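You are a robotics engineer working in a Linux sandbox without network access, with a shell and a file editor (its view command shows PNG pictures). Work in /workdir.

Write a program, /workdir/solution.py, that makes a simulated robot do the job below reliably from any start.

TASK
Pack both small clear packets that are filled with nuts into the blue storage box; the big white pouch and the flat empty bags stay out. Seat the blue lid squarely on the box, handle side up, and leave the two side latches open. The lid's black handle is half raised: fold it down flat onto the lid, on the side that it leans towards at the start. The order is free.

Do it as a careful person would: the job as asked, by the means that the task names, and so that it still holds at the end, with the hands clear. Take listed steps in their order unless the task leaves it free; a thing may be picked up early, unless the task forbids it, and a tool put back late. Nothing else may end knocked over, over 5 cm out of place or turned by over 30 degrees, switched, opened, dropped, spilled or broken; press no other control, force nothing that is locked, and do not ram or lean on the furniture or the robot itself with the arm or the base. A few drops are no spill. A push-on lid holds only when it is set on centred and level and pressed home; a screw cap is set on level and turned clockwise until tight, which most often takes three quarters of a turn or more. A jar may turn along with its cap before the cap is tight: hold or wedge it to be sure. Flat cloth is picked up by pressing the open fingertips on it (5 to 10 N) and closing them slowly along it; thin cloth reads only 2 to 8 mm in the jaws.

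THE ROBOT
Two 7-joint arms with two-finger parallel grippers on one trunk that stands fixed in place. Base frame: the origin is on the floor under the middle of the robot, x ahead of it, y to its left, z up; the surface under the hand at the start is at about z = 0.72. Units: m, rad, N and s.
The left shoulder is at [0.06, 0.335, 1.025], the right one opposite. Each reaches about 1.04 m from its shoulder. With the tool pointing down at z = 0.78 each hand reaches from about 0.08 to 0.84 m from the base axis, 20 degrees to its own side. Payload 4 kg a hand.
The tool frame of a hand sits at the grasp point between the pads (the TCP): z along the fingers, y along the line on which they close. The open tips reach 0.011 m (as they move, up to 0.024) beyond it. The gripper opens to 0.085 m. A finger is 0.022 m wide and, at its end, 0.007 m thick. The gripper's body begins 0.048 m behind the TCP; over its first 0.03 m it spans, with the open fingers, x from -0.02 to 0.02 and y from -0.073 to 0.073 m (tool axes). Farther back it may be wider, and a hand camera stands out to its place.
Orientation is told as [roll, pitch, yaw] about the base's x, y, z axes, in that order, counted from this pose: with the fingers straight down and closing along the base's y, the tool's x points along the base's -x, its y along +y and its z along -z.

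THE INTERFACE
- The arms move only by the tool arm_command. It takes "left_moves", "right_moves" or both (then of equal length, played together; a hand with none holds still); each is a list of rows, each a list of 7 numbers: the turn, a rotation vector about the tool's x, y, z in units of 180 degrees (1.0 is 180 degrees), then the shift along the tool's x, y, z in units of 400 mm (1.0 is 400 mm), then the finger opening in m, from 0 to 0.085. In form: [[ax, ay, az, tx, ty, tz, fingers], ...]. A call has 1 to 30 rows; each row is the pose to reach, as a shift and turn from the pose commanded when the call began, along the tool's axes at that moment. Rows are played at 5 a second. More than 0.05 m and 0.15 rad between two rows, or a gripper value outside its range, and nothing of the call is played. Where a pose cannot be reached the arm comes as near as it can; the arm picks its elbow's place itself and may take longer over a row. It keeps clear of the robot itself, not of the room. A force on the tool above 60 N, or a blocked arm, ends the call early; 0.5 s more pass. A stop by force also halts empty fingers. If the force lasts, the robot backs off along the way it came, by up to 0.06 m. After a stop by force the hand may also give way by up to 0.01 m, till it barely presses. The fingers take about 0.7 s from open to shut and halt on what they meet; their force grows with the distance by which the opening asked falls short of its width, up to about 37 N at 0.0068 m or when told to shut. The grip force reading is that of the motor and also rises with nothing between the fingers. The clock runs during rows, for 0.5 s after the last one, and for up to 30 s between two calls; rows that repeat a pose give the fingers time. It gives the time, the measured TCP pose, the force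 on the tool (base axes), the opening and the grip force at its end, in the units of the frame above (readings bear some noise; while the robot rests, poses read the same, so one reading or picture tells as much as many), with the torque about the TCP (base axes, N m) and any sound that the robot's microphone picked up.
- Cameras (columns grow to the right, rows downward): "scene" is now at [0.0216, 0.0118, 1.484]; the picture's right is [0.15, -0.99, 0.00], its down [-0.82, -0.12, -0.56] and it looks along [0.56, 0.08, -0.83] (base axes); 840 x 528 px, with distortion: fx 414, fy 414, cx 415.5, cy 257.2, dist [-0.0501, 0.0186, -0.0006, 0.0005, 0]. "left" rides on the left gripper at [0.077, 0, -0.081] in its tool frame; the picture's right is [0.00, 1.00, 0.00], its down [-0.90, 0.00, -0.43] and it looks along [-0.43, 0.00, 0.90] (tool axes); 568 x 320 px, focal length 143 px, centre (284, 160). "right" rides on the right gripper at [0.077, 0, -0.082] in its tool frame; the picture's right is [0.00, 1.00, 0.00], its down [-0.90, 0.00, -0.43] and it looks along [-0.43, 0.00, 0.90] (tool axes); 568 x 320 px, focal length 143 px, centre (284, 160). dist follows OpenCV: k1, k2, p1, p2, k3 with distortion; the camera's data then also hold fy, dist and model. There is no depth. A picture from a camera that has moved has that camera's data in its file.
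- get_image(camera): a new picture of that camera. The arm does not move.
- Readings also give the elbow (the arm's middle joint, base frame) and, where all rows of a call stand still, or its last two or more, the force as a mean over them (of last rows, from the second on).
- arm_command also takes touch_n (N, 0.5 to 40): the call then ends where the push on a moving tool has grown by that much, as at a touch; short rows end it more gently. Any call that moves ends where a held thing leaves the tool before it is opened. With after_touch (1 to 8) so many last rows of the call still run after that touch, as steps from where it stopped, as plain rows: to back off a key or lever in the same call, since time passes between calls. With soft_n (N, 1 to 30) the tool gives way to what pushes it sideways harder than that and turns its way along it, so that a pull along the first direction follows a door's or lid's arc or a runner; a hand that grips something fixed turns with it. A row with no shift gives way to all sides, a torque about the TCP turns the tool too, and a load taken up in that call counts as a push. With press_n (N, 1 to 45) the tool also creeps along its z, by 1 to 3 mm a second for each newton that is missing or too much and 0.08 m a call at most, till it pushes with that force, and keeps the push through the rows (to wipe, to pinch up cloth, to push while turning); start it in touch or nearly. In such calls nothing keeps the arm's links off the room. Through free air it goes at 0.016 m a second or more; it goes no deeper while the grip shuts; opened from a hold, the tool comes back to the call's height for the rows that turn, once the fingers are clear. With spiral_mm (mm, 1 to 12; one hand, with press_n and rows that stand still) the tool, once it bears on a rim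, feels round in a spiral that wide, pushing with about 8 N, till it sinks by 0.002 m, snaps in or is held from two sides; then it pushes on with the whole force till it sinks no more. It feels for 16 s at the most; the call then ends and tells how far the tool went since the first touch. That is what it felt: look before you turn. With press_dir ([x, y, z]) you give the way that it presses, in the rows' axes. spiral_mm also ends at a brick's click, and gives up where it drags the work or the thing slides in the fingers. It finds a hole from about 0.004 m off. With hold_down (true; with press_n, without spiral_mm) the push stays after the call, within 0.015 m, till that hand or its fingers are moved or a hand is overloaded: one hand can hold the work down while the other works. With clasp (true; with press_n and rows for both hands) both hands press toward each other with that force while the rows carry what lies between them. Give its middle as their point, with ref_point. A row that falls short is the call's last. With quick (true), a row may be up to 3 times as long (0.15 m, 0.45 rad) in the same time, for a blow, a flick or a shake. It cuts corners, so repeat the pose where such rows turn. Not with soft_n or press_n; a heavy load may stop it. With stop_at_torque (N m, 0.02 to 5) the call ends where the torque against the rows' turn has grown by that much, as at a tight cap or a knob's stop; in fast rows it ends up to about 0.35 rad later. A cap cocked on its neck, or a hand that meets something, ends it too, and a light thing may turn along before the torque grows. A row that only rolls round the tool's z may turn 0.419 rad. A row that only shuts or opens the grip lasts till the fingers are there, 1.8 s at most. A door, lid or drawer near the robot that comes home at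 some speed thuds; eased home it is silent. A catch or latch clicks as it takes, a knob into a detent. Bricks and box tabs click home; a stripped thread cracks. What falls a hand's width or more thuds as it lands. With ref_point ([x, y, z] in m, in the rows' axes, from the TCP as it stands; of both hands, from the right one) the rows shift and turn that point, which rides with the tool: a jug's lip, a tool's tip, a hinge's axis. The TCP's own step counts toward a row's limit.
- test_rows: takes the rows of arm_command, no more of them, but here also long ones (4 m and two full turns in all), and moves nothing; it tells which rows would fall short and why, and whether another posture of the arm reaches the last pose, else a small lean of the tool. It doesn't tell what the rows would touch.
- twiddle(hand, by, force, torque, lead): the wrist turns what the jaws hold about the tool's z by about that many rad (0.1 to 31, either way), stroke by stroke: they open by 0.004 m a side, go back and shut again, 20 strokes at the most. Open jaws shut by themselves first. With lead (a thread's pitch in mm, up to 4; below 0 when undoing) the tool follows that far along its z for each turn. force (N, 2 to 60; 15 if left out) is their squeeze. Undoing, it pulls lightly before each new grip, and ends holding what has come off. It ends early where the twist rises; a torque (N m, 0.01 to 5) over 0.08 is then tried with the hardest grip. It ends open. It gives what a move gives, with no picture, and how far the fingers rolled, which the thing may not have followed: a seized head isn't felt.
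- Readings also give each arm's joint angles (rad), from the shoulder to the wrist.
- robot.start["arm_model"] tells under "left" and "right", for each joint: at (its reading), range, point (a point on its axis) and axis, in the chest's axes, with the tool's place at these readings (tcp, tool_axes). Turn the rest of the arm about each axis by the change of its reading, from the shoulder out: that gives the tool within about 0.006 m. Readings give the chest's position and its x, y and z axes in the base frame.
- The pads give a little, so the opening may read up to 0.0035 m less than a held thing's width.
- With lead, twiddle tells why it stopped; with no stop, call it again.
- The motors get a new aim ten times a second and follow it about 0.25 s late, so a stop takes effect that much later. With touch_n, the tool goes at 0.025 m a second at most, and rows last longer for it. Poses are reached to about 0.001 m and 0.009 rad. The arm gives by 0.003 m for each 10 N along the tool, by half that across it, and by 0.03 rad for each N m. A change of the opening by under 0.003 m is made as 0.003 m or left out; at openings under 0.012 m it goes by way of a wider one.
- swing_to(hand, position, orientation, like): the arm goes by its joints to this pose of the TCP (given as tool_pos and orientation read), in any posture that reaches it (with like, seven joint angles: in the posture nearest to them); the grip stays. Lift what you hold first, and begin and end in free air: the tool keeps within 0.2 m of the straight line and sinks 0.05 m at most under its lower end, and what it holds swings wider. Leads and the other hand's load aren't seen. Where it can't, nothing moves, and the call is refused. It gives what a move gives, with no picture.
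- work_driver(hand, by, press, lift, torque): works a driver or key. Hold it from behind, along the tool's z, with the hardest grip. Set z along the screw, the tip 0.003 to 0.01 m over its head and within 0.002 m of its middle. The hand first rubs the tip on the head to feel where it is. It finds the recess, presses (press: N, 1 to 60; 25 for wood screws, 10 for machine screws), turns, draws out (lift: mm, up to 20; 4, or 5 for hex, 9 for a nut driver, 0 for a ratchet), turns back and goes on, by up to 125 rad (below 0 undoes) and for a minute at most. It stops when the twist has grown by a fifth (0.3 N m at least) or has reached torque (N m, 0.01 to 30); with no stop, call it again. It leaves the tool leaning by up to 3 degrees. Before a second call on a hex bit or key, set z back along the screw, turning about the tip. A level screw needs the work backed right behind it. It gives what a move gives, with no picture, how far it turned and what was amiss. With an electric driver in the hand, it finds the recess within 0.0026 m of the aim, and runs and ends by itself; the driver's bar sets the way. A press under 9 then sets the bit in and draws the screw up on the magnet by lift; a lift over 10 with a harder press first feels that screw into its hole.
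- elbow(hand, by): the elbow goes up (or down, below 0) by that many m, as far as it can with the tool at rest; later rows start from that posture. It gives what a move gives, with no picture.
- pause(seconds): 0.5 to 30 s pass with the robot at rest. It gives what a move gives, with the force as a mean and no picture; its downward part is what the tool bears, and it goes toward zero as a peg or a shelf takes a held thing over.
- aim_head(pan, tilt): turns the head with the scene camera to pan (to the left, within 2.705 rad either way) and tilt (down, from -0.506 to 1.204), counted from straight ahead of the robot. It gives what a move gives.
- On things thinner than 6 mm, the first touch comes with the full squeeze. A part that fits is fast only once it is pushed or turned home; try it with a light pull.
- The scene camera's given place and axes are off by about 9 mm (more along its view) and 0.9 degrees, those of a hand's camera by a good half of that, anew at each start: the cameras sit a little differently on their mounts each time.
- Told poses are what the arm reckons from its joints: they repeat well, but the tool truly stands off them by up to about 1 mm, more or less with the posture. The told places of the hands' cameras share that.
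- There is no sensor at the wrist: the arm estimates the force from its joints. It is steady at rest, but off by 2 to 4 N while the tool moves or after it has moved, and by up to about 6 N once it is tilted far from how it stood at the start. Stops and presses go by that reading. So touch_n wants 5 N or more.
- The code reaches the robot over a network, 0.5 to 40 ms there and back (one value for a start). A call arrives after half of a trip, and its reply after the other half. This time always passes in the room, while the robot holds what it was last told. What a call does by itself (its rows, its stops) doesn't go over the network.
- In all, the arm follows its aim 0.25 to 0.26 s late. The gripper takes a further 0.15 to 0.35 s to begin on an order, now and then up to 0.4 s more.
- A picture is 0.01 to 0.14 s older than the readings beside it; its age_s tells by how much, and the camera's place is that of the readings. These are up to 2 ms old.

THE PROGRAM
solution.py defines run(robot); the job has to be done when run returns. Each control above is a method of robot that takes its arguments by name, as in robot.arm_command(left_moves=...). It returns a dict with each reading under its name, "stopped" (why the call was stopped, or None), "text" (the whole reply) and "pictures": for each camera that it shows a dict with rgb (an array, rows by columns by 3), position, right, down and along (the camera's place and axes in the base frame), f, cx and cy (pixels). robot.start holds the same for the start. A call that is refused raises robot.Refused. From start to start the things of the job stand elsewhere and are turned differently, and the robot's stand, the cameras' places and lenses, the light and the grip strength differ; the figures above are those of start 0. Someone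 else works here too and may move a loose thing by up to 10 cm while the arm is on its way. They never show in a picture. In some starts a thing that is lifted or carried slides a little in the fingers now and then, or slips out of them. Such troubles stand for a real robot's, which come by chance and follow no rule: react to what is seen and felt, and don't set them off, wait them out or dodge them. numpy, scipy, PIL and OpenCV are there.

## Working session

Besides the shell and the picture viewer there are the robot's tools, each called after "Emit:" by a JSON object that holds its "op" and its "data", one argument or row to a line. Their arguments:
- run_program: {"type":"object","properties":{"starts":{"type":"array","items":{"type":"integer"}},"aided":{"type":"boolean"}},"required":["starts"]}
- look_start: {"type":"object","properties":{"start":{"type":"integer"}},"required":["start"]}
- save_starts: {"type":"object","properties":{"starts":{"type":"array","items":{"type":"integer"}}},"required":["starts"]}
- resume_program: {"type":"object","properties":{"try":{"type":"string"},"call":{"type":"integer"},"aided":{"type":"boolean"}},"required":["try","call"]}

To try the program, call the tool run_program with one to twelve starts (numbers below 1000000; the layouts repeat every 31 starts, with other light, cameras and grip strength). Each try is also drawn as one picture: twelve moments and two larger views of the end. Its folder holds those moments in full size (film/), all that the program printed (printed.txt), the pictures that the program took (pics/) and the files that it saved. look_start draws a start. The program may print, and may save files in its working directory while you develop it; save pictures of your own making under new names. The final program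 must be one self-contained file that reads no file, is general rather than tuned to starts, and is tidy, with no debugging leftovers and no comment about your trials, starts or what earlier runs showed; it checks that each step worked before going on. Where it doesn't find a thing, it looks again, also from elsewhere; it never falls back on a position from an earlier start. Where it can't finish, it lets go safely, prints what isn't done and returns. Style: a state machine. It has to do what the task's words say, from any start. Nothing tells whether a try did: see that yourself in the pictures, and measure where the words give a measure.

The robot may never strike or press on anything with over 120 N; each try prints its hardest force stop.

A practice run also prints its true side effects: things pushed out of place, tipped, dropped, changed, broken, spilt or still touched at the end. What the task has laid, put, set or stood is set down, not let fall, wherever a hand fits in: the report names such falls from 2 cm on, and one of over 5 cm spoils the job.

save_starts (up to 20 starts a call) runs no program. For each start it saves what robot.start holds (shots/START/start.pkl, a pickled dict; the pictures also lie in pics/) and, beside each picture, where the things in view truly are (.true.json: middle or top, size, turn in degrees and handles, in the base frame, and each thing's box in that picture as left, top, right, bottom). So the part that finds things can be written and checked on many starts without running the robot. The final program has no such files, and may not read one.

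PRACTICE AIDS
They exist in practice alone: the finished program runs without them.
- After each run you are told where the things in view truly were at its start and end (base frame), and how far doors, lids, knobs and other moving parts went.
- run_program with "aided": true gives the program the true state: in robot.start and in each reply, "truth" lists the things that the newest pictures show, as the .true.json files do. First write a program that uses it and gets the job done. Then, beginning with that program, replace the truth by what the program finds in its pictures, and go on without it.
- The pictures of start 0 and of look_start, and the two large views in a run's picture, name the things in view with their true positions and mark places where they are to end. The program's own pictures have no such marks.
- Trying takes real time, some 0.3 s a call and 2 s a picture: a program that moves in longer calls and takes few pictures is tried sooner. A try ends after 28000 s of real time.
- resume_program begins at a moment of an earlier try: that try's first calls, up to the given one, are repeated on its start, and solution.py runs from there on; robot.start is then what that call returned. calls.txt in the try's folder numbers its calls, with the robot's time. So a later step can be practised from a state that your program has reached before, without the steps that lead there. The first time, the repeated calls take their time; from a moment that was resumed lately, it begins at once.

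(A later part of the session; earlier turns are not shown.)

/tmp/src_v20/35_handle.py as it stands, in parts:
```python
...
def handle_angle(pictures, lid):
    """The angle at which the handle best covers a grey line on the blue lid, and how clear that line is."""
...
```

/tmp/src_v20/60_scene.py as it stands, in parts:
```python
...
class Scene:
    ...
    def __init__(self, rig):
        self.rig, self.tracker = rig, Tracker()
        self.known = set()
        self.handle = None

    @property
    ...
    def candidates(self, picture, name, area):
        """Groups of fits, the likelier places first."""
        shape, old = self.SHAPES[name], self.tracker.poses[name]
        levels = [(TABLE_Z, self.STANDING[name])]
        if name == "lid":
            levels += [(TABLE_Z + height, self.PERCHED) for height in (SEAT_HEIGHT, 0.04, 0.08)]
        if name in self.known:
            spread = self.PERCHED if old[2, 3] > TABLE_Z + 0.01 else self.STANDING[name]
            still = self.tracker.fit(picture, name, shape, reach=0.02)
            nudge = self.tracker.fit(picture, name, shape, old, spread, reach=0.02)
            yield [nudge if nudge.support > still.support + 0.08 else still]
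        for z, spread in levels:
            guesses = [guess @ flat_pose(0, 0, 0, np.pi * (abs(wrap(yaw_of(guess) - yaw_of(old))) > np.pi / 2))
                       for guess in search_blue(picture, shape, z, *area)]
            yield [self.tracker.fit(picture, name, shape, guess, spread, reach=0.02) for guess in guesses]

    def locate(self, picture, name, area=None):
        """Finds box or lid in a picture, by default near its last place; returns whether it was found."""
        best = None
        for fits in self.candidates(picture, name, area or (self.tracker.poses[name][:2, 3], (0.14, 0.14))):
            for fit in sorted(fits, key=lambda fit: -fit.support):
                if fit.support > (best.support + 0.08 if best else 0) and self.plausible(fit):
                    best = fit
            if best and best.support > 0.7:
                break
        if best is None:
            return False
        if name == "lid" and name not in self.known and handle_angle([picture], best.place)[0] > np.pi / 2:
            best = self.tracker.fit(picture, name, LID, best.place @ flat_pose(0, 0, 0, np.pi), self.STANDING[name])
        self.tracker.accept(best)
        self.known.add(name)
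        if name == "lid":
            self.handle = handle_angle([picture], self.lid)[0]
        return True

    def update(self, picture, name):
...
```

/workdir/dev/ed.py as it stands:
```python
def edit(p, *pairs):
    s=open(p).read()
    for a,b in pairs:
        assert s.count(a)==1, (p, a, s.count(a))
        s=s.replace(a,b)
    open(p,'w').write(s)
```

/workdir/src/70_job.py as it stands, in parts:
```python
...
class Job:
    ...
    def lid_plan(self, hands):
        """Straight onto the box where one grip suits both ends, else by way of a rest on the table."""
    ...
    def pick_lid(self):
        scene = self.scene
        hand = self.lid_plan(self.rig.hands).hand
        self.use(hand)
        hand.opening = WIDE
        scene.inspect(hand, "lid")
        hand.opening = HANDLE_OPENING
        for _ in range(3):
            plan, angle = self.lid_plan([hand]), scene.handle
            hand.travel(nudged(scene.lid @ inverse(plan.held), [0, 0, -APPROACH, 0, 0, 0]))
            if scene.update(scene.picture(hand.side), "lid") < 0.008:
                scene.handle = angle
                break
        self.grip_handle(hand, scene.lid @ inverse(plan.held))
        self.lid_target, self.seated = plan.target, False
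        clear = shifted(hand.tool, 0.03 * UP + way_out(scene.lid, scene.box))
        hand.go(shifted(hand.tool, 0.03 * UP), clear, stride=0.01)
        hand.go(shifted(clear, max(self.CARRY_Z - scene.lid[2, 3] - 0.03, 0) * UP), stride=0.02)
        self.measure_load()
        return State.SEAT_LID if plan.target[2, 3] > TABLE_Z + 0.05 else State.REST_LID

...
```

Emit:
{"op": "run_program", "data": {
  "starts": [48,49,50,51,52,53,54,55,56,57,58,59]
}}

```text
start 48: the program ran to its end; ended at 261 s after 117 calls; force stops 0; side effects: none; picture: runs/037_start48/film.png
truly, at the start (base frame, m): nut packet middle [0.601, 0.139, 0.75], turned -90.0 degrees; storage box middle [0.904, 0.122, 0.78], turned -39.0 degrees; nut packet middle [0.428, 0.234, 0.73], turned -145.0 degrees; storage box lid middle [0.903, -0.193, 0.73], turned 107.0 degrees; storage box handle middle [0.888, -0.198, 0.759], turned to 54.8 degrees (shut 0.0, open 180.0); small zip bag middle [0.53, -0.258, 0.722]; small zip bag middle [0.535, -0.148, 0.722]; clear tub middle [0.601, 0.139, 0.747], turned -90.0 degrees; small zip bag middle [0.532, -0.368, 0.722]; torn zip bag middle [0.625, -0.258, 0.722]; small zip bag middle [0.522, 0.334, 0.722]; spoon middle [0.646, 0.32, 0.769], turned 94.0 degrees; bowl middle [0.644, 0.353, 0.756], turned -90.0 degrees; left box latch middle [0.8, 0.205, 0.82], turned to 80.0 degrees (shut 0.0, open 80.0)
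truly, at the end (base frame, m): storage box middle [0.904, 0.122, 0.78], turned -39.0 degrees; storage box lid middle [0.904, 0.122, 0.843], turned 141.0 degrees; storage box handle middle [0.887, 0.101, 0.849], turned to -0.0 degrees (shut 0.0, open 180.0); flour scoop middle [0.55, -0.63, 0.736], turned -86.0 degrees; kitchen scale tare button middle [0.624, -0.515, 0.739], slid to -0.0 (shut 0.0, open 0.002); small zip bag middle [0.532, -0.368, 0.722]; small zip bag middle [0.522, 0.334, 0.722]; nut pouch middle [0.688, 0.532, 0.736]; bowl middle [0.644, 0.353, 0.756], turned -90.0 degrees; spoon middle [0.646, 0.32, 0.769], turned 94.0 degrees; kitchen scale middle [0.71, -0.46, 0.729], turned -90.0 degrees
truly, parts that move: storage box handle turns from 0 (shut) to 180 (open) degrees: 54.8 at the start, -0 to 55.4 on the way, -0 at the end; left box latch turns from 0 (shut) to 80 (open) degrees: 80 at the start, 80 to 80 on the way, 80 at the end; kitchen scale tare button slides from 0 (shut) to 2 (open) mm: -0 at the start, -0 to -0 on the way, -0 at the end; right box latch turns from 0 (shut) to 80 (open) degrees: 80 at the start, 80 to 80 on the way, 80 at the end
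SWING #117 left [-1.46  0.54 -1.22  1.64  0.51  1.32  0.66] -> [-0.69  0.27 -0.04  1.66  0.01  1.21  1.14] None
calls 117 cpu 19

start 49: the program ran to its end; ended at 210 s after 96 calls; force stops 0; side effects: none; picture: runs/037_start49/film.png
truly, at the start (base frame, m): nut packet middle [0.601, 0.089, 0.75], turned -90.0 degrees; storage box middle [0.751, 0.089, 0.78], turned -90.0 degrees; nut packet middle [0.379, -0.011, 0.73], turned -62.0 degrees; storage box lid middle [0.716, -0.24, 0.731], turned -9.0 degrees; storage box handle middle [0.718, -0.224, 0.76], turned to 54.6 degrees (shut 0.0, open 180.0); small zip bag middle [0.53, -0.308, 0.722]; clear tub middle [0.601, 0.089, 0.747], turned -90.0 degrees; small zip bag middle [0.535, -0.198, 0.722]; small zip bag middle [0.522, 0.284, 0.722]; small zip bag middle [0.532, -0.418, 0.722]; left box latch middle [0.751, 0.222, 0.82], turned to 80.0 degrees (shut 0.0, open 80.0); spoon middle [0.646, 0.27, 0.769], turned 94.0 degrees; bowl middle [0.644, 0.303, 0.756], turned -90.0 degrees; right box latch middle [0.751, -0.045, 0.82], turned to 80.0 degrees (shut 0.0, open 80.0)
truly, at the end (base frame, m): storage box middle [0.751, 0.089, 0.78], turned -90.0 degrees; storage box lid middle [0.753, 0.088, 0.843], turned 89.0 degrees; storage box handle middle [0.725, 0.089, 0.849], turned to -0.0 degrees (shut 0.0, open 180.0); flour scoop middle [0.55, -0.68, 0.736], turned -86.0 degrees; small zip bag middle [0.532, -0.418, 0.722]; kitchen scale tare button middle [0.624, -0.565, 0.739], slid to -0.0 (shut 0.0, open 0.002); small zip bag middle [0.53, -0.308, 0.722]; nut pouch middle [0.688, 0.482, 0.736]; small zip bag middle [0.522, 0.284, 0.722]; kitchen scale middle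 [0.71, -0.51, 0.729], turned -90.0 degrees
truly, parts that move: storage box handle turns from 0 (shut) to 180 (open) degrees: 54.6 at the start, -0 to 54.6 on the way, -0 at the end; left box latch turns from 0 (shut) to 80 (open) degrees: 80 at the start, 80 to 80 on the way, 80 at the end; right box latch turns from 0 (shut) to 80 (open) degrees: 80 at the start, 80 to 80 on the way, 80 at the end; kitchen scale tare button slides from 0 (shut) to 2 (open) mm: -0 at the start, -0 to -0 on the way, -0 at the end

calls 96 cpu 13

start 50: the program ran to its end; ended at 220 s after 91 calls; force stops 0; side effects: none; picture: runs/037_start50/film.png
truly, at the start (base frame, m): nut packet middle [0.6, 0.189, 0.75], turned -90.0 degrees; storage box middle [0.751, 0.189, 0.78], turned -90.0 degrees; nut packet middle [0.372, 0.209, 0.73], turned -172.0 degrees; storage box lid middle [0.871, -0.139, 0.73], turned 163.0 degrees; storage box handle middle [0.866, -0.154, 0.759], turned to 54.8 degrees (shut 0.0, open 180.0); small zip bag middle [0.53, -0.208, 0.722]; small zip bag middle [0.535, -0.098, 0.722]; small zip bag middle [0.532, -0.318, 0.722]; torn zip bag middle [0.625, -0.208, 0.722]
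truly, at the end (base frame, m): nut packet middle [0.756, 0.214, 0.734]; storage box middle [0.751, 0.189, 0.78], turned -90.0 degrees; nut packet middle [0.751, 0.199, 0.752]; storage box lid middle [0.388, 0.041, 0.73], turned -90.0 degrees; storage box handle middle [0.401, 0.041, 0.761], turned to 62.7 degrees (shut 0.0, open 180.0); flour scoop middle [0.55, -0.58, 0.736], turned -86.0 degrees; small zip bag middle [0.522, 0.384, 0.722]; kitchen scale tare button middle [0.624, -0.465, 0.739], slid to -0.0 (shut 0.0, open 0.002); bowl middle [0.644, 0.403, 0.756], turned -90.0 degrees; spoon middle [0.645, 0.371, 0.769], turned 94.0 degrees; small zip bag middle [0.532, -0.318, 0.722]; nut pouch middle [0.688, 0.582, 0.736]
truly, parts that move: storage box handle turns from 0 (shut) to 180 (open) degrees: 54.8 at the start, 54 to 62.7 on the way, 62.7 at the end; kitchen scale tare button slides from 0 (shut) to 2 (open) mm: -0 at the start, -0 to -0 on the way, -0 at the end; left box latch turns from 0 (shut) to 80 (open) degrees: 80 at the start, 80 to 80 on the way, 80 at the end; right box latch turns from 0 (shut) to 80 (open) degrees: 80 at the start, 80 to 80 on the way, 80 at the end
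PICK_LID: the lid's handle is out of reach
PICK_LID: the lid's handle is out of reach
PICK_LID: the lid's handle is out of reach
PICK_LID: the lid's handle is out of reach
PICK_LID: the lid's handle is out of reach
PICK_LID: the lid's handle is out of reach
PICK_LID: the lid's handle is out of reach
PICK_LID: the lid's handle is out of reach
PICK_LID: the lid's handle is out of reach
PICK_LID: the lid's handle is out of reach
PICK_LID: the lid's handle is out of reach
PICK_LID: the lid's handle is out of reach
PICK_LID: the lid's handle is out of reach
Not done: lid not seated, handle not folded
calls 91 cpu 53

start 51: the program ran to its end; ended at 254 s after 117 calls; force stops 0; side effects: none; picture: runs/037_start51/film.png
truly, at the start (base frame, m): nut packet middle [0.601, 0.089, 0.75], turned -90.0 degrees; storage box middle [0.84, 0.064, 0.78], turned 2.0 degrees; nut packet middle [0.276, 0.237, 0.73], turned -87.0 degrees; storage box lid middle [0.899, -0.242, 0.73], turned 124.0 degrees; storage box handle middle [0.886, -0.251, 0.759], turned to 54.8 degrees (shut 0.0, open 180.0); small zip bag middle [0.535, -0.198, 0.722]; small zip bag middle [0.53, -0.308, 0.722]; torn zip bag middle [0.625, -0.308, 0.722]; left box latch middle [0.707, 0.06, 0.82], turned to 80.0 degrees (shut 0.0, open 80.0); clear tub middle [0.601, 0.089, 0.747], turned -90.0 degrees; small zip bag middle [0.532, -0.418, 0.722]; small zip bag middle [0.522, 0.284, 0.722]; spoon middle [0.646, 0.27, 0.769], turned 94.0 degrees; bowl middle [0.644, 0.303, 0.756], turned -90.0 degrees
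truly, at the end (base frame, m): storage box middle [0.84, 0.064, 0.78], turned 2.0 degrees; storage box lid middle [0.841, 0.064, 0.843], turned -178.0 degrees; storage box handle middle [0.842, 0.037, 0.849], turned to -0.0 degrees (shut 0.0, open 180.0); flour scoop middle [0.55, -0.68, 0.736], turned -86.0 degrees; small zip bag middle [0.532, -0.418, 0.722]; kitchen scale tare button middle [0.624, -0.565, 0.739], slid to -0.0 (shut 0.0, open 0.002); small zip bag middle [0.53, -0.308, 0.722]; nut pouch middle [0.688, 0.482, 0.736]; kitchen scale middle [0.71, -0.51, 0.729], turned -90.0 degrees; small zip bag middle [0.522, 0.284, 0.722]
truly, parts that move: storage box handle turns from 0 (shut) to 180 (open) degrees: 54.8 at the start, -0 to 57.4 on the way, -0 at the end; left box latch turns from 0 (shut) to 80 (open) degrees: 80 at the start, 80 to 80 on the way, 80 at the end; kitchen scale tare button slides from 0 (shut) to 2 (open) mm: -0 at the start, -0 to -0 on the way, -0 at the end; right box latch turns from 0 (shut) to 80 (open) degrees: 80 at the start, 80 to 80 on the way, 80 at the end

calls 117 cpu 18

start 52: the program ran to its end; ended at 258 s after 117 calls; force stops 0; side effects: none; picture: runs/037_start52/film.png
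truly, at the start (base frame, m): nut packet middle [0.601, 0.139, 0.75], turned -90.0 degrees; storage box middle [0.898, 0.122, 0.78], turned 6.0 degrees; nut packet middle [0.317, 0.119, 0.73], turned -163.0 degrees; storage box lid middle [0.765, -0.226, 0.731], turned -90.0 degrees; storage box handle middle [0.781, -0.226, 0.76], turned to 54.8 degrees (shut 0.0, open 180.0); small zip bag middle [0.535, -0.148, 0.722]; small zip bag middle [0.53, -0.258, 0.722]; torn zip bag middle [0.621, -0.254, 0.722]; small zip bag middle [0.532, -0.368, 0.722]
truly, at the end (base frame, m): storage box middle [0.898, 0.122, 0.78], turned 6.0 degrees; storage box lid middle [0.899, 0.122, 0.843], turned 6.0 degrees; storage box handle middle [0.896, 0.149, 0.849], turned to -0.0 degrees (shut 0.0, open 180.0); flour scoop middle [0.55, -0.63, 0.736], turned -86.0 degrees; kitchen scale tare button middle [0.624, -0.515, 0.739], slid to -0.0 (shut 0.0, open 0.002); small zip bag middle [0.532, -0.368, 0.722]; small zip bag middle [0.522, 0.334, 0.722]; nut pouch middle [0.688, 0.532, 0.736]; bowl middle [0.644, 0.353, 0.756], turned -90.0 degrees; spoon middle [0.646, 0.32, 0.769], turned 94.0 degrees; kitchen scale middle [0.71, -0.46, 0.729], turned -90.0 degrees
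truly, parts that move: storage box handle turns from 0 (shut) to 180 (open) degrees: 54.8 at the start, -0 to 57.7 on the way, -0 at the end; kitchen scale tare button slides from 0 (shut) to 2 (open) mm: -0 at the start, -0 to -0 on the way, -0 at the end; left box latch turns from 0 (shut) to 80 (open) degrees: 80 at the start, 80 to 80 on the way, 80 at the end; right box latch turns from 0 (shut) to 80 (open) degrees: 80 at the start, 80 to 80 on the way, 80 at the end
SWING #117 left [-1.43  0.5  -1.16  1.63  0.47  1.32  0.68] -> [-0.69  0.27 -0.03  1.66  0.01  1.22  1.14] None
calls 117 cpu 20

start 53: the program ran to its end; ended at 272 s after 117 calls; force stops 0; side effects: none; picture: runs/037_start53/film.png
truly, at the start (base frame, m): nut packet middle [0.6, 0.139, 0.75], turned -90.0 degrees; storage box middle [0.938, 0.161, 0.78], turned -17.0 degrees; nut packet middle [0.451, -0.123, 0.73], turned 176.0 degrees; storage box lid middle [0.931, -0.235, 0.73], turned 10.0 degrees; storage box handle middle [0.929, -0.219, 0.759], turned to 54.8 degrees (shut 0.0, open 180.0); clear tub middle [0.6, 0.139, 0.747], turned -90.0 degrees; small zip bag middle [0.522, 0.334, 0.722]; spoon middle [0.645, 0.321, 0.769], turned 94.0 degrees; bowl middle [0.644, 0.353, 0.756], turned -90.0 degrees; left box latch middle [0.81, 0.2, 0.82], turned to 80.0 degrees (shut 0.0, open 80.0); small zip bag middle [0.774, 0.332, 0.722]; small zip bag middle [0.775, 0.342, 0.725]
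truly, at the end (base frame, m): storage box middle [0.938, 0.161, 0.78], turned -17.0 degrees; storage box lid middle [0.938, 0.161, 0.843], turned -16.0 degrees; storage box handle middle [0.946, 0.187, 0.849], turned to -0.0 degrees (shut 0.0, open 180.0); flour scoop middle [0.55, -0.63, 0.736], turned -86.0 degrees; kitchen scale tare button middle [0.624, -0.515, 0.739], slid to -0.0 (shut 0.0, open 0.002); small zip bag middle [0.532, -0.368, 0.722]; small zip bag middle [0.522, 0.334, 0.722]; nut pouch middle [0.688, 0.532, 0.736]; bowl middle [0.644, 0.353, 0.756], turned -90.0 degrees; spoon middle [0.645, 0.321, 0.769], turned 94.0 degrees; kitchen scale middle [0.71, -0.46, 0.729], turned -90.0 degrees
truly, parts that move: storage box handle turns from 0 (shut) to 180 (open) degrees: 54.8 at the start, -0 to 60.1 on the way, -0 at the end; left box latch turns from 0 (shut) to 80 (open) degrees: 80 at the start, 80 to 80 on the way, 80 at the end; kitchen scale tare button slides from 0 (shut) to 2 (open) mm: -0 at the start, -0 to -0 on the way, -0 at the end; right box latch turns from 0 (shut) to 80 (open) degrees: 80 at the start, 80 to 80 on the way, 80 at the end
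SWING #117 left [-1.49  0.62 -1.37  1.63  0.61  1.4   0.55] -> [-0.69  0.27 -0.04  1.66  0.01  1.21  1.15] None
calls 117 cpu 21

start 54: the program ran to its end; ended at 257 s after 118 calls; force stops 0; side effects: none; picture: runs/037_start54/film.png
truly, at the start (base frame, m): nut packet middle [0.601, 0.139, 0.75], turned -90.0 degrees; storage box middle [0.89, 0.159, 0.78], turned 176.0 degrees; nut packet middle [0.386, 0.196, 0.73], turned 21.0 degrees; storage box lid middle [0.79, -0.148, 0.73], turned 98.0 degrees; storage box handle middle [0.774, -0.15, 0.759], turned to 54.8 degrees (shut 0.0, open 180.0); clear tub middle [0.601, 0.139, 0.747], turned -90.0 degrees; small zip bag middle [0.535, -0.148, 0.722]; small zip bag middle [0.522, 0.334, 0.722]; right box latch middle [0.757, 0.167, 0.82], turned to 80.0 degrees (shut 0.0, open 80.0); small zip bag middle [0.53, -0.258, 0.722]; spoon middle [0.646, 0.32, 0.769], turned 94.0 degrees; bowl middle [0.644, 0.353, 0.756], turned -90.0 degrees
truly, at the end (base frame, m): storage box middle [0.891, 0.157, 0.78], turned 177.0 degrees; storage box lid middle [0.892, 0.157, 0.843], turned -4.0 degrees; storage box handle middle [0.894, 0.184, 0.849], turned to -0.0 degrees (shut 0.0, open 180.0); flour scoop middle [0.55, -0.63, 0.736], turned -86.0 degrees; kitchen scale tare button middle [0.624, -0.515, 0.739], slid to -0.0 (shut 0.0, open 0.002); small zip bag middle [0.532, -0.368, 0.722]; small zip bag middle [0.522, 0.334, 0.722]; nut pouch middle [0.688, 0.532, 0.736]; bowl middle [0.644, 0.353, 0.756], turned -90.0 degrees; spoon middle [0.646, 0.32, 0.769], turned 94.0 degrees; kitchen scale middle [0.71, -0.46, 0.729], turned -90.0 degrees
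truly, parts that move: storage box handle turns from 0 (shut) to 180 (open) degrees: 54.8 at the start, -0 to 54.8 on the way, -0 at the end; right box latch turns from 0 (shut) to 80 (open) degrees: 80 at the start, 80 to 80 on the way, 80 at the end; kitchen scale tare button slides from 0 (shut) to 2 (open) mm: -0 at the start, -0 to -0 on the way, -0 at the end; left box latch turns from 0 (shut) to 80 (open) degrees: 80 at the start, 80 to 80 on the way, 80 at the end

calls 118 cpu 18

start 55: the program ran to its end; ended at 238 s after 108 calls; force stops 0; side effects: none; picture: runs/037_start55/film.png
truly, at the start (base frame, m): nut packet middle [0.601, 0.139, 0.75], turned -90.0 degrees; storage box middle [0.751, 0.139, 0.78], turned -90.0 degrees; nut packet middle [0.315, 0.118, 0.73], turned -92.0 degrees; storage box lid middle [0.7, -0.21, 0.731], turned -97.0 degrees; storage box handle middle [0.716, -0.212, 0.759], turned to 54.8 degrees (shut 0.0, open 180.0); clear tub middle [0.601, 0.139, 0.747], turned -90.0 degrees; small zip bag middle [0.522, 0.334, 0.722]; left box latch middle [0.751, 0.272, 0.82], turned to 80.0 degrees (shut 0.0, open 80.0); spoon middle [0.646, 0.32, 0.769], turned 94.0 degrees
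truly, at the end (base frame, m): storage box middle [0.751, 0.139, 0.78], turned -90.0 degrees; storage box lid middle [0.752, 0.139, 0.843], turned -90.0 degrees; storage box handle middle [0.78, 0.139, 0.849], turned to -0.0 degrees (shut 0.0, open 180.0); flour scoop middle [0.55, -0.63, 0.736], turned -86.0 degrees; kitchen scale tare button middle [0.624, -0.515, 0.739], slid to -0.0 (shut 0.0, open 0.002); small zip bag middle [0.532, -0.368, 0.722]; small zip bag middle [0.522, 0.334, 0.722]; nut pouch middle [0.688, 0.532, 0.736]; bowl middle [0.644, 0.353, 0.756], turned -90.0 degrees; spoon middle [0.646, 0.32, 0.769], turned 94.0 degrees; kitchen scale middle [0.71, -0.46, 0.729], turned -90.0 degrees
truly, parts that move: storage box handle turns from 0 (shut) to 180 (open) degrees: 54.8 at the start, -0 to 54.8 on the way, -0 at the end; left box latch turns from 0 (shut) to 80 (open) degrees: 80 at the start, 80 to 80 on the way, 80 at the end; kitchen scale tare button slides from 0 (shut) to 2 (open) mm: -0 at the start, -0 to -0 on the way, -0 at the end; right box latch turns from 0 (shut) to 80 (open) degrees: 80 at the start, 80 to 80 on the way, 80 at the end
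PICK_PACKET: the packet did not come along
calls 108 cpu 16

start 56: the program ran to its end; ended at 210 s after 96 calls; force stops 0; side effects: none; picture: runs/037_start56/film.png
truly, at the start (base frame, m): nut packet middle [0.6, 0.139, 0.75], turned -90.0 degrees; storage box middle [0.751, 0.139, 0.78], turned -90.0 degrees; nut packet middle [0.439, -0.08, 0.73], turned -152.0 degrees; storage box lid middle [0.694, -0.226, 0.732], turned 97.0 degrees; storage box handle middle [0.679, -0.228, 0.76], turned to 54.7 degrees (shut 0.0, open 180.0); small zip bag middle [0.53, -0.258, 0.722]
truly, at the end (base frame, m): storage box middle [0.751, 0.139, 0.78], turned -90.0 degrees; storage box lid middle [0.754, 0.139, 0.843], turned 90.0 degrees; storage box handle middle [0.726, 0.139, 0.849], turned to -0.0 degrees (shut 0.0, open 180.0); flour scoop middle [0.55, -0.63, 0.736], turned -86.0 degrees; kitchen scale tare button middle [0.624, -0.515, 0.739], slid to -0.0 (shut 0.0, open 0.002); small zip bag middle [0.532, -0.368, 0.722]; small zip bag middle [0.522, 0.334, 0.722]; nut pouch middle [0.688, 0.532, 0.736]; bowl middle [0.644, 0.353, 0.756], turned -90.0 degrees; spoon middle [0.645, 0.321, 0.769], turned 94.0 degrees; kitchen scale middle [0.71, -0.46, 0.729], turned -90.0 degrees
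truly, parts that move: storage box handle turns from 0 (shut) to 180 (open) degrees: 54.7 at the start, -0 to 55 on the way, -0 at the end; kitchen scale tare button slides from 0 (shut) to 2 (open) mm: -0 at the start, -0 to -0 on the way, -0 at the end; left box latch turns from 0 (shut) to 80 (open) degrees: 80 at the start, 80 to 80 on the way, 80 at the end; right box latch turns from 0 (shut) to 80 (open) degrees: 80 at the start, 80 to 80 on the way, 80 at the end

calls 96 cpu 13

start 57: the program ran to its end; ended at 254 s after 116 calls; force stops 0; side effects: none; picture: runs/037_start57/film.png
truly, at the start (base frame, m): nut packet middle [0.65, 0.089, 0.75], turned -90.0 degrees; storage box middle [0.854, 0.079, 0.78], turned -86.0 degrees; nut packet middle [0.453, 0.037, 0.73], turned -50.0 degrees; storage box lid middle [0.854, -0.252, 0.73], turned -115.0 degrees; storage box handle middle [0.868, -0.259, 0.759], turned to 54.8 degrees (shut 0.0, open 180.0); small zip bag middle [0.572, 0.284, 0.722]; small zip bag middle [0.585, -0.198, 0.722]; clear tub middle [0.65, 0.089, 0.747], turned -90.0 degrees; small zip bag middle [0.58, -0.308, 0.722]; spoon middle [0.695, 0.271, 0.769], turned 94.0 degrees; bowl middle [0.694, 0.303, 0.756], turned -90.0 degrees
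truly, at the end (base frame, m): storage box middle [0.855, 0.079, 0.78], turned -86.0 degrees; storage box lid middle [0.857, 0.079, 0.843], turned 94.0 degrees; storage box handle middle [0.83, 0.077, 0.849], turned to -0.0 degrees (shut 0.0, open 180.0); flour scoop middle [0.6, -0.68, 0.736], turned -86.0 degrees; small zip bag middle [0.582, -0.418, 0.722]; kitchen scale tare button middle [0.674, -0.565, 0.739], slid to -0.0 (shut 0.0, open 0.002); small zip bag middle [0.58, -0.308, 0.722]
truly, parts that move: storage box handle turns from 0 (shut) to 180 (open) degrees: 54.8 at the start, -0 to 59.1 on the way, -0 at the end; kitchen scale tare button slides from 0 (shut) to 2 (open) mm: -0 at the start, -0 to -0 on the way, -0 at the end; left box latch turns from 0 (shut) to 80 (open) degrees: 80 at the start, 80 to 80 on the way, 80 at the end; right box latch turns from 0 (shut) to 80 (open) degrees: 80 at the start, 80 to 80 on the way, 80 at the end

calls 116 cpu 18

start 58: the program ran to its end; ended at 269 s after 117 calls; force stops 0; side effects: none; picture: runs/037_start58/film.png
truly, at the start (base frame, m): nut packet middle [0.651, 0.139, 0.75], turned -90.0 degrees; storage box middle [0.87, 0.125, 0.78], turned 97.0 degrees; nut packet middle [0.475, 0.217, 0.73], turned 38.0 degrees; storage box lid middle [0.961, -0.181, 0.73], turned -38.0 degrees; storage box handle middle [0.971, -0.169, 0.759], turned to 54.8 degrees (shut 0.0, open 180.0); clear tub middle [0.651, 0.139, 0.747], turned -90.0 degrees; small zip bag middle [0.572, 0.334, 0.722]
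truly, at the end (base frame, m): storage box middle [0.871, 0.125, 0.78], turned 97.0 degrees; storage box lid middle [0.874, 0.124, 0.843], turned 97.0 degrees; storage box handle middle [0.846, 0.121, 0.849], turned to -0.0 degrees (shut 0.0, open 180.0); flour scoop middle [0.6, -0.63, 0.736], turned -86.0 degrees; kitchen scale tare button middle [0.674, -0.515, 0.739], slid to -0.0 (shut 0.0, open 0.002); small zip bag middle [0.582, -0.368, 0.722]; small zip bag middle [0.572, 0.334, 0.722]
truly, parts that move: storage box handle turns from 0 (shut) to 180 (open) degrees: 54.8 at the start, -0 to 54.9 on the way, -0 at the end; kitchen scale tare button slides from 0 (shut) to 2 (open) mm: -0 at the start, -0 to -0 on the way, -0 at the end; right box latch turns from 0 (shut) to 80 (open) degrees: 80 at the start, 80 to 80 on the way, 80 at the end; left box latch turns from 0 (shut) to 80 (open) degrees: 80 at the start, 80 to 80 on the way, 80 at the end
SWING #77 right [-0.43  0.27  0.3   1.67  3.06 -1.22 -1.9 ] -> [-0.69  0.27 -0.03  1.67  0.01  1.2   1.15] None
calls 117 cpu 19

start 59: the program ran to its end; ended at 254 s after 116 calls; force stops 0; side effects: none; picture: runs/037_start59/film.png
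truly, at the start (base frame, m): nut packet middle [0.651, 0.139, 0.75], turned -90.0 degrees; storage box middle [0.88, 0.12, 0.78], turned -14.0 degrees; nut packet middle [0.404, 0.214, 0.73], turned 169.0 degrees; storage box lid middle [0.782, -0.19, 0.732], turned 106.0 degrees; storage box handle middle [0.767, -0.194, 0.761], turned to 54.6 degrees (shut 0.0, open 180.0); small zip bag middle [0.58, -0.258, 0.722]; small zip bag middle [0.585, -0.148, 0.722]; small zip bag middle [0.582, -0.368, 0.722]
truly, at the end (base frame, m): storage box middle [0.88, 0.12, 0.78], turned -14.0 degrees; storage box lid middle [0.881, 0.12, 0.843], turned 167.0 degrees; storage box handle middle [0.875, 0.093, 0.849], turned to -0.0 degrees (shut 0.0, open 180.0); flour scoop middle [0.6, -0.63, 0.736], turned -86.0 degrees; kitchen scale tare button middle [0.674, -0.515, 0.739], slid to -0.0 (shut 0.0, open 0.002); small zip bag middle [0.582, -0.368, 0.722]; small zip bag middle [0.572, 0.334, 0.722]
truly, parts that move: storage box handle turns from 0 (shut) to 180 (open) degrees: 54.6 at the start, -0 to 54.6 on the way, -0 at the end; kitchen scale tare button slides from 0 (shut) to 2 (open) mm: -0 at the start, -0 to -0 on the way, -0 at the end; left box latch turns from 0 (shut) to 80 (open) degrees: 80 at the start, 80 to 80 on the way, 80 at the end; right box latch turns from 0 (shut) to 80 (open) degrees: 80 at the start, 80 to 80 on the way, 80 at the end

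calls 116 cpu 18
```

```bash
cd /workdir; grep -n "PICK_LID" runs/037_start50/log.txt | head -3; awk '/PICK_LID/{f=1} f' runs/037_start50/log.txt | head -50 | cut -c1-200; echo ======; grep -B14 -A14 "did not come along" runs/037_start55/log.txt | cut -c1-200
```

```text
57:#57 t=138 PICK_LID handle 56/None []
114:#79 t=184 PICK_LID handle -8/None []
116:PICK_LID: the lid's handle is out of reach
#57 t=138 PICK_LID handle 56/None []
   #57 find_tub ('(0.598 0.186 0.7200 y90.0 t0.0)', 0.78)
   plan right cost 0.59 grip (0.865 -0.159 0.7725 y-19.5 t20.2) to (0.385 0.040 0.7200 y-89.9 t0.0)
   #59 right lid sup 1.00 (0.874 -0.139 0.7192 y162.9 t0.2) 
   #61 right lid sup 0.97 (0.870 -0.139 0.7199 y162.8 t0.1) 
   #61 find_tub ('(0.598 0.186 0.7200 y90.0 t0.0)', 0.78)
   plan right cost 0.58 grip (0.862 -0.159 0.7722 y-19.6 t20.0) to (0.385 0.040 0.7200 y-90.0 t0.0)
   #63 right lid sup 0.76 (0.870 -0.139 0.7199 y162.8 t0.1) 
   #65 right (0.862 -0.158 0.7716 y-19.4 t20.1) F=[-0.7  0.2  1.9] w=0.0304 g=0.0 stop=
   #66 right (0.861 -0.159 0.7714 y-19.4 t20.1) F=[-0.1  1.   1.4] w=0.0092 g=26.1 stop=
   #67 right (0.862 -0.159 0.8023 y-19.4 t20.0) F=[-0.8  1.5 -2.5] w=0.0092 g=26.2 stop=
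   #68 right (0.838 -0.165 0.9508 y-19.5 t19.8) F=[ 0.3 -0.7  0.4] w=0.0092 g=26.1 stop=
   #70 right lid sup 0.60 (0.846 -0.145 0.8994 y163.7 t0.6) 
   #70 scene lid sup 0.83 (0.846 -0.145 0.8991 y163.8 t0.6) 
   #70 scene lid sup 0.84 (0.847 -0.146 0.8985 y163.6 t0.4) 
   #70 right lid sup 0.59 (0.846 -0.145 0.8991 y163.8 t0.5) 
   #70 right lid sup 0.60 (0.847 -0.145 0.8991 y163.7 t0.7) 
   #70 scene lid sup 0.83 (0.847 -0.145 0.8988 y163.8 t0.6) 
   #70 scene lid sup 0.83 (0.854 -0.148 0.8939 y163.5 t0.5) 
   #70 right lid sup 0.59 (0.847 -0.145 0.8987 y163.8 t0.6) 
   #70 right lid sup 0.60 (0.846 -0.145 0.8996 y163.7 t0.6) 
   #70 scene lid sup 0.83 (0.846 -0.145 0.8994 y163.8 t0.5) 
   #70 scene lid sup 0.83 (0.841 -0.145 0.9028 y163.6 t0.5) 
   #70 right lid sup 0.59 (0.846 -0.145 0.8993 y163.8 t0.6) 
   #70 right lid sup 0.30 (0.888 -0.157 0.8986 y163.6 t1.1) 
   #70 scene lid sup 0.39 (0.886 -0.158 0.8977 y163.7 t2.0) 
   #70 scene lid sup 0.84 (0.861 -0.149 0.8893 y163.6 t0.3) 
   #70 scene lid sup 0.38 (0.800 -0.132 0.8975 y163.9 t2.1) 
   #70 scene lid sup 0.38 (0.800 -0.132 0.8975 y163.9 t2.1) 
#70 t=164 REST_LID handle 56/None []
   #71 right (0.407 0.038 0.9508 y87.0 t20.0) F=[-0.5  0.  -0.1] w=0.0092 g=26.2 stop=
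   #73 right lid sup 0.66 (0.389 0.041 0.8954 y-90.0 t3.7) 
   #73 scene lid sup 0.89 (0.389 0.041 0.8960 y-90.2 t3.8) 
   #73 scene lid sup 0.90 (0.387 0.039 0.8992 y-90.2 t3.5) 
   #73 right lid sup 0.65 (0.389 0.041 0.8960 y-90.2 t3.8) 
   #73 right lid sup 0.66 (0.389 0.042 0.8952 y-90.0 t3.7) 
   #73 scene lid sup 0.89 (0.389 0.041 0.8959 y-90.2 t3.8) 
   #73 scene lid sup 0.90 (0.388 0.040 0.8990 y-90.2 t3.5) 
   #73 right lid sup 0.65 (0.389 0.041 0.8958 y-90.2 t3.8) 
   #73 right lid sup 0.66 (0.389 0.041 0.8957 y-90.1 t3.8) 
   #73 scene lid sup 0.89 (0.389 0.041 0.8961 y-90.2 t3.8) 
   #73 scene lid sup 0.90 (0.387 0.039 0.8994 y-90.1 t3.5) 
   #73 right lid sup 0.65 (0.389 0.041 0.8961 y-90.2 t3.8) 
   #73 right lid sup 0.37 (0.389 0.082 0.8958 y-90.1 t4.8) 
   #73 scene lid sup 0.30 (0.389 0.082 0.8959 y-90.1 t4.5) 
   #73 scene lid sup 0.29 (0.387 0.086 0.9007 y-90.0 t3.3) 
   #73 right lid sup 0.35 (0.389 0.082 0.8957 y-90.1 t4.5) 
   #73 right lid sup 0.27 (0.390 -0.001 0.8953 y-90.2 t3.1) 
   #73 scene lid sup 0.27 (0.389 -0.000 0.8961 y-90.2 t4.4) 
   #73 scene lid sup 0.27 (0.386 -0.000 0.9008 y-89.4 t3.3) 
======
#30 t=85 CHECK_BOX handle 60/None []
   #32 left box sup 1.00 (0.751 0.138 0.7201 y89.7 t0.1) 
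   #32 nuts_in_box 0.052
#32 t=88 SURVEY handle 60/None []
   #34 scene lid sup 1.00 (0.699 -0.210 0.7202 y-97.6 t0.6) 
   #34 scene box sup 0.93 (0.751 0.138 0.7201 y89.7 t0.1) 
   #34 find_packets [('(0.310 0.118 0.7400 y0.0 t0.0)', 0.97), ('(0.770 0.484 0.7400 y150.0 t0.0)', 0.4)]
#34 t=93 PICK_PACKET handle 59/None []
   #34 find_tub ('(0.546 -0.002 0.7200 y90.0 t0.0)', 0.45)
   #36 find_packets [('(0.314 0.118 0.7300 y0.0 t0.0)', 0.92)]
   #39 left (0.320 0.118 0.7341 y-0.2 t0.1) F=[1.  1.4 0.7] w=0.0764 g=0.7 stop=in row 15 (left hand): TOUCH; the commanded pose now lies on the row's line, as far along as the tool got
   #41 left (0.320 0.118 0.7467 y0.3 t0.0) F=[-0.6  2.1 -1.4] w=0.0000 g=34.8 stop=
   #42 left (0.320 0.118 0.7871 y0.3 t0.0) F=[-0.5  2.  -1.3] w=0.0000 g=34.8 stop=
   #43 left (0.320 0.117 0.9500 y0.3 t0.2) F=[-0.3  2.  -0.2] w=0.0000 g=34.9 stop=
PICK_PACKET: the packet did not come along
#43 t=114 RECOVER handle 59/None []
   #44 left (0.320 0.117 0.9497 y0.3 t0.1) F=[-0.4  2.1 -0.2] w=0.0000 g=34.7 stop=
#44 t=115 SURVEY handle 59/None []
   #45 left (0.381 0.579 1.0119 y-28.0 t0.2) F=[ 0.5  0.9 -1.9] w=0.0000 g=34.6 stop=
   #46 scene lid sup 1.00 (0.698 -0.211 0.7205 y-97.6 t0.6) 
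   #46 scene box sup 0.93 (0.751 0.138 0.7200 y89.8 t0.1) 
   #46 find_packets [('(0.296 0.042 0.7400 y0.0 t0.0)', 0.91), ('(0.770 0.484 0.7400 y150.0 t0.0)', 0.4)]
#46 t=120 PICK_PACKET handle 59/None []
   #46 find_tub ('(0.546 -0.002 0.7200 y90.0 t0.0)', 0.47)
   #48 find_packets [('(0.300 0.042 0.7300 y0.0 t0.0)', 0.88)]
   #51 left (0.307 0.042 0.7340 y-0.0 t0.1) F=[0.6 2.3 2. ] w=0.0768 g=0.3 stop=in row 15 (left hand): TOUCH; the commanded pose now lies on the row's line, as far along as the tool got
   #53 left (0.306 0.042 0.7467 y-0.0 t0.2) F=[0.3 2.2 0.1] w=0.0036 g=39.6 stop=
   #54 left (0.306 0.042 0.7870 y-0.0 t0.2) F=[ 1.1  1.3 -1.3] w=0.0036 g=39.1 stop=
   #55 left (0.305 0.041 0.9496 y-0.0 t0.2) F=[-0.2  1.5 -0.8] w=0.0036 g=39.4 stop=
```

```bash
cd /workdir; sed -n 105,135p runs/037_start50/log.txt | cut -c1-200; ls runs/037_start50/pics | grep png | tr '\n' ' '
```

```text
   #73 scene lid sup 0.27 (0.389 -0.000 0.8961 y-90.2 t4.4) 
   #73 scene lid sup 0.27 (0.386 -0.000 0.9008 y-89.4 t3.3) 
   #73 right lid sup 0.26 (0.389 0.002 0.8960 y-90.2 t4.3) 
   #74 right (0.406 0.037 0.8333 y85.8 t21.4) F=[-0.1  0.6  1.2] w=0.0092 g=25.5 stop=
   #75 right (0.406 0.038 0.7751 y85.8 t21.8) F=[ 0.  -1.2  6.4] w=0.0092 g=25.5 stop=
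#77 t=178 SURVEY handle 56/None []
   #79 scene lid sup 1.00 (0.386 0.041 0.7231 y-90.1 t1.1) 
   #79 scene box sup 0.94 (0.752 0.188 0.7195 y90.0 t0.0) 
   #79 find_packets [('(0.768 0.534 0.7400 y150.0 t0.0)', 0.36)]
#79 t=184 PICK_LID handle -8/None []
   #79 find_tub ('(0.598 0.188 0.7200 y90.0 t0.0)', 0.78)
PICK_LID: the lid's handle is out of reach
#79 t=184 RECOVER handle -8/None []
#79 t=184 SURVEY handle -8/None []
   #80 scene lid sup 1.00 (0.386 0.041 0.7235 y-90.1 t1.2) 
   #80 scene box sup 0.94 (0.752 0.188 0.7195 y90.0 t0.0) 
   #80 find_packets [('(0.768 0.536 0.7400 y150.0 t0.0)', 0.36)]
#80 t=184 PICK_LID handle -8/None []
   #80 find_tub ('(0.598 0.188 0.7200 y90.0 t0.0)', 0.78)
PICK_LID: the lid's handle is out of reach
#80 t=184 RECOVER handle -8/None []
#80 t=184 SURVEY handle -8/None []
   #81 scene lid sup 1.00 (0.386 0.041 0.7236 y-90.1 t1.2) 
   #81 scene box sup 0.93 (0.752 0.189 0.7195 y90.0 t0.0) 
   #81 find_packets [('(0.768 0.534 0.7400 y150.0 t0.0)', 0.35)]
#81 t=184 PICK_LID handle -8/None []
   #81 find_tub ('(0.598 0.188 0.7200 y90.0 t0.0)', 0.79)
PICK_LID: the lid's handle is out of reach
#81 t=184 RECOVER handle -8/None []
#81 t=184 SURVEY handle -8/None []
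   #82 scene lid sup 1.00 (0.386 0.041 0.7238 y-90.1 t1.2) 
000_left.png 000_right.png 000_scene.png 006_scene.png 009_left.png 011_left.png 014_scene.png 017_left.png 031_left.png 044_left.png 046_scene.png 049_left.png 061_left.png 073_left.png 076_scene.png 079_right.png 081_right.png 084_right.png 091_right.png 092_scene.png 094_right.png 095_scene.png 102_scene.png 103_scene.png 104_scene.png 105_scene.png 106_scene.png 107_scene.png 108_scene.png 109_scene.png 110_scene.png 111_scene.png 112_scene.png 113_scene.png 114_scene.png 
```

```bash
cd /workdir; python - <<'EOF'
import cv2
im=cv2.imread('runs/037_start50/pics/102_scene.png'); c=im[170:420,250:560]
cv2.imwrite('/tmp/m.png', cv2.resize(c,None,fx=3,fy=3,interpolation=cv2.INTER_CUBIC))
EOF
```

```text
(no output)
```

View /tmp/m.png

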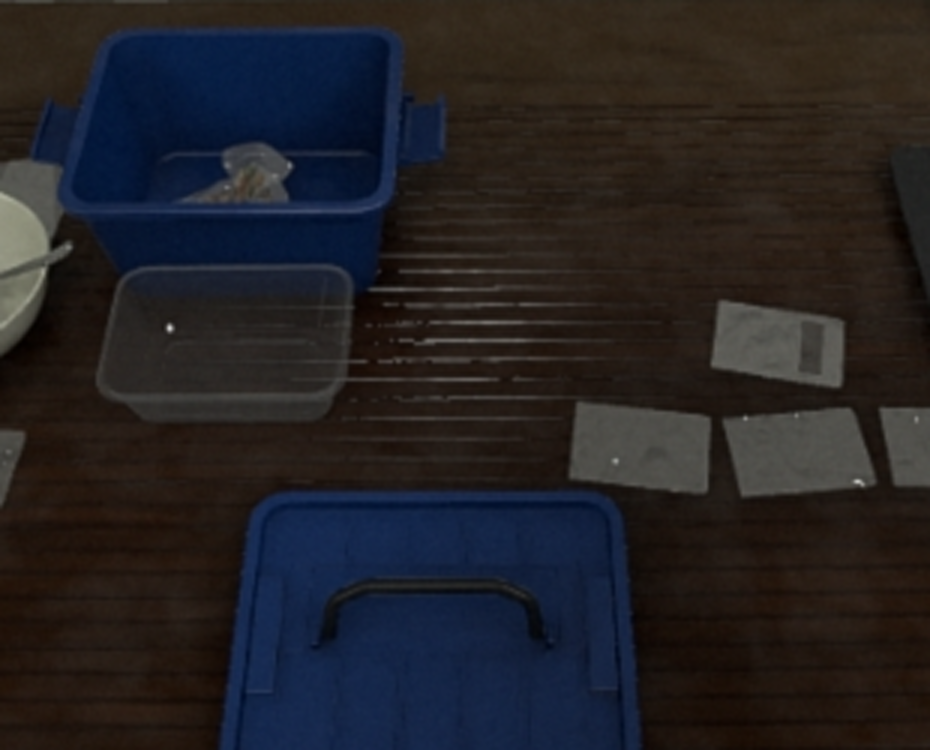

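```bash
cd /workdir; cat > /tmp/e.py <<'EOF'
import sys; sys.path.insert(0, 'dev')
from ed import edit
edit('src/60_scene.py',
 ("        self.handle = None\n", "        self.handle = np.radians(55)    # half raised, until it is measured; that takes more than one view\n"),
 ("""        if name == "lid":
            self.handle = handle_angle([picture], self.lid)[0]
        return True
""", """        return True
"""))
edit('src/70_job.py',
 ("plan, angle = self.lid_plan([hand]), scene.handle", "plan = self.lid_plan([hand])"),
 ("                scene.handle = angle\n", ""))
EOF
python /tmp/e.py; grep -n "\.handle" src/*.py | cut -c1-150; ./build.sh dev
```

```text
src/60_scene.py:14:        self.handle = np.radians(55)    # half raised, until it is measured; that takes more than one view
src/60_scene.py:110:            self.handle = handle_angle([self.tracker.aim(picture) for picture in pictures], self.lid)[0]
src/70_job.py:222:        lid, angle, box = self.scene.lid, self.scene.handle, self.scene.box
src/70_job.py:345:        if self.scene.handle > self.STEEP:
src/70_job.py:347:        if self.scene.handle > self.FLAT * (2 if self.folds > 1 else 1):
src/70_job.py:356:               for angle in np.linspace(scene.handle, self.LEANING, 6)]
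src/70_job.py:373:        bars = apply(lid, handle_point(np.linspace(self.scene.handle, 0, 8))) + BAR_RADIUS * UP
1480 solution.py
```

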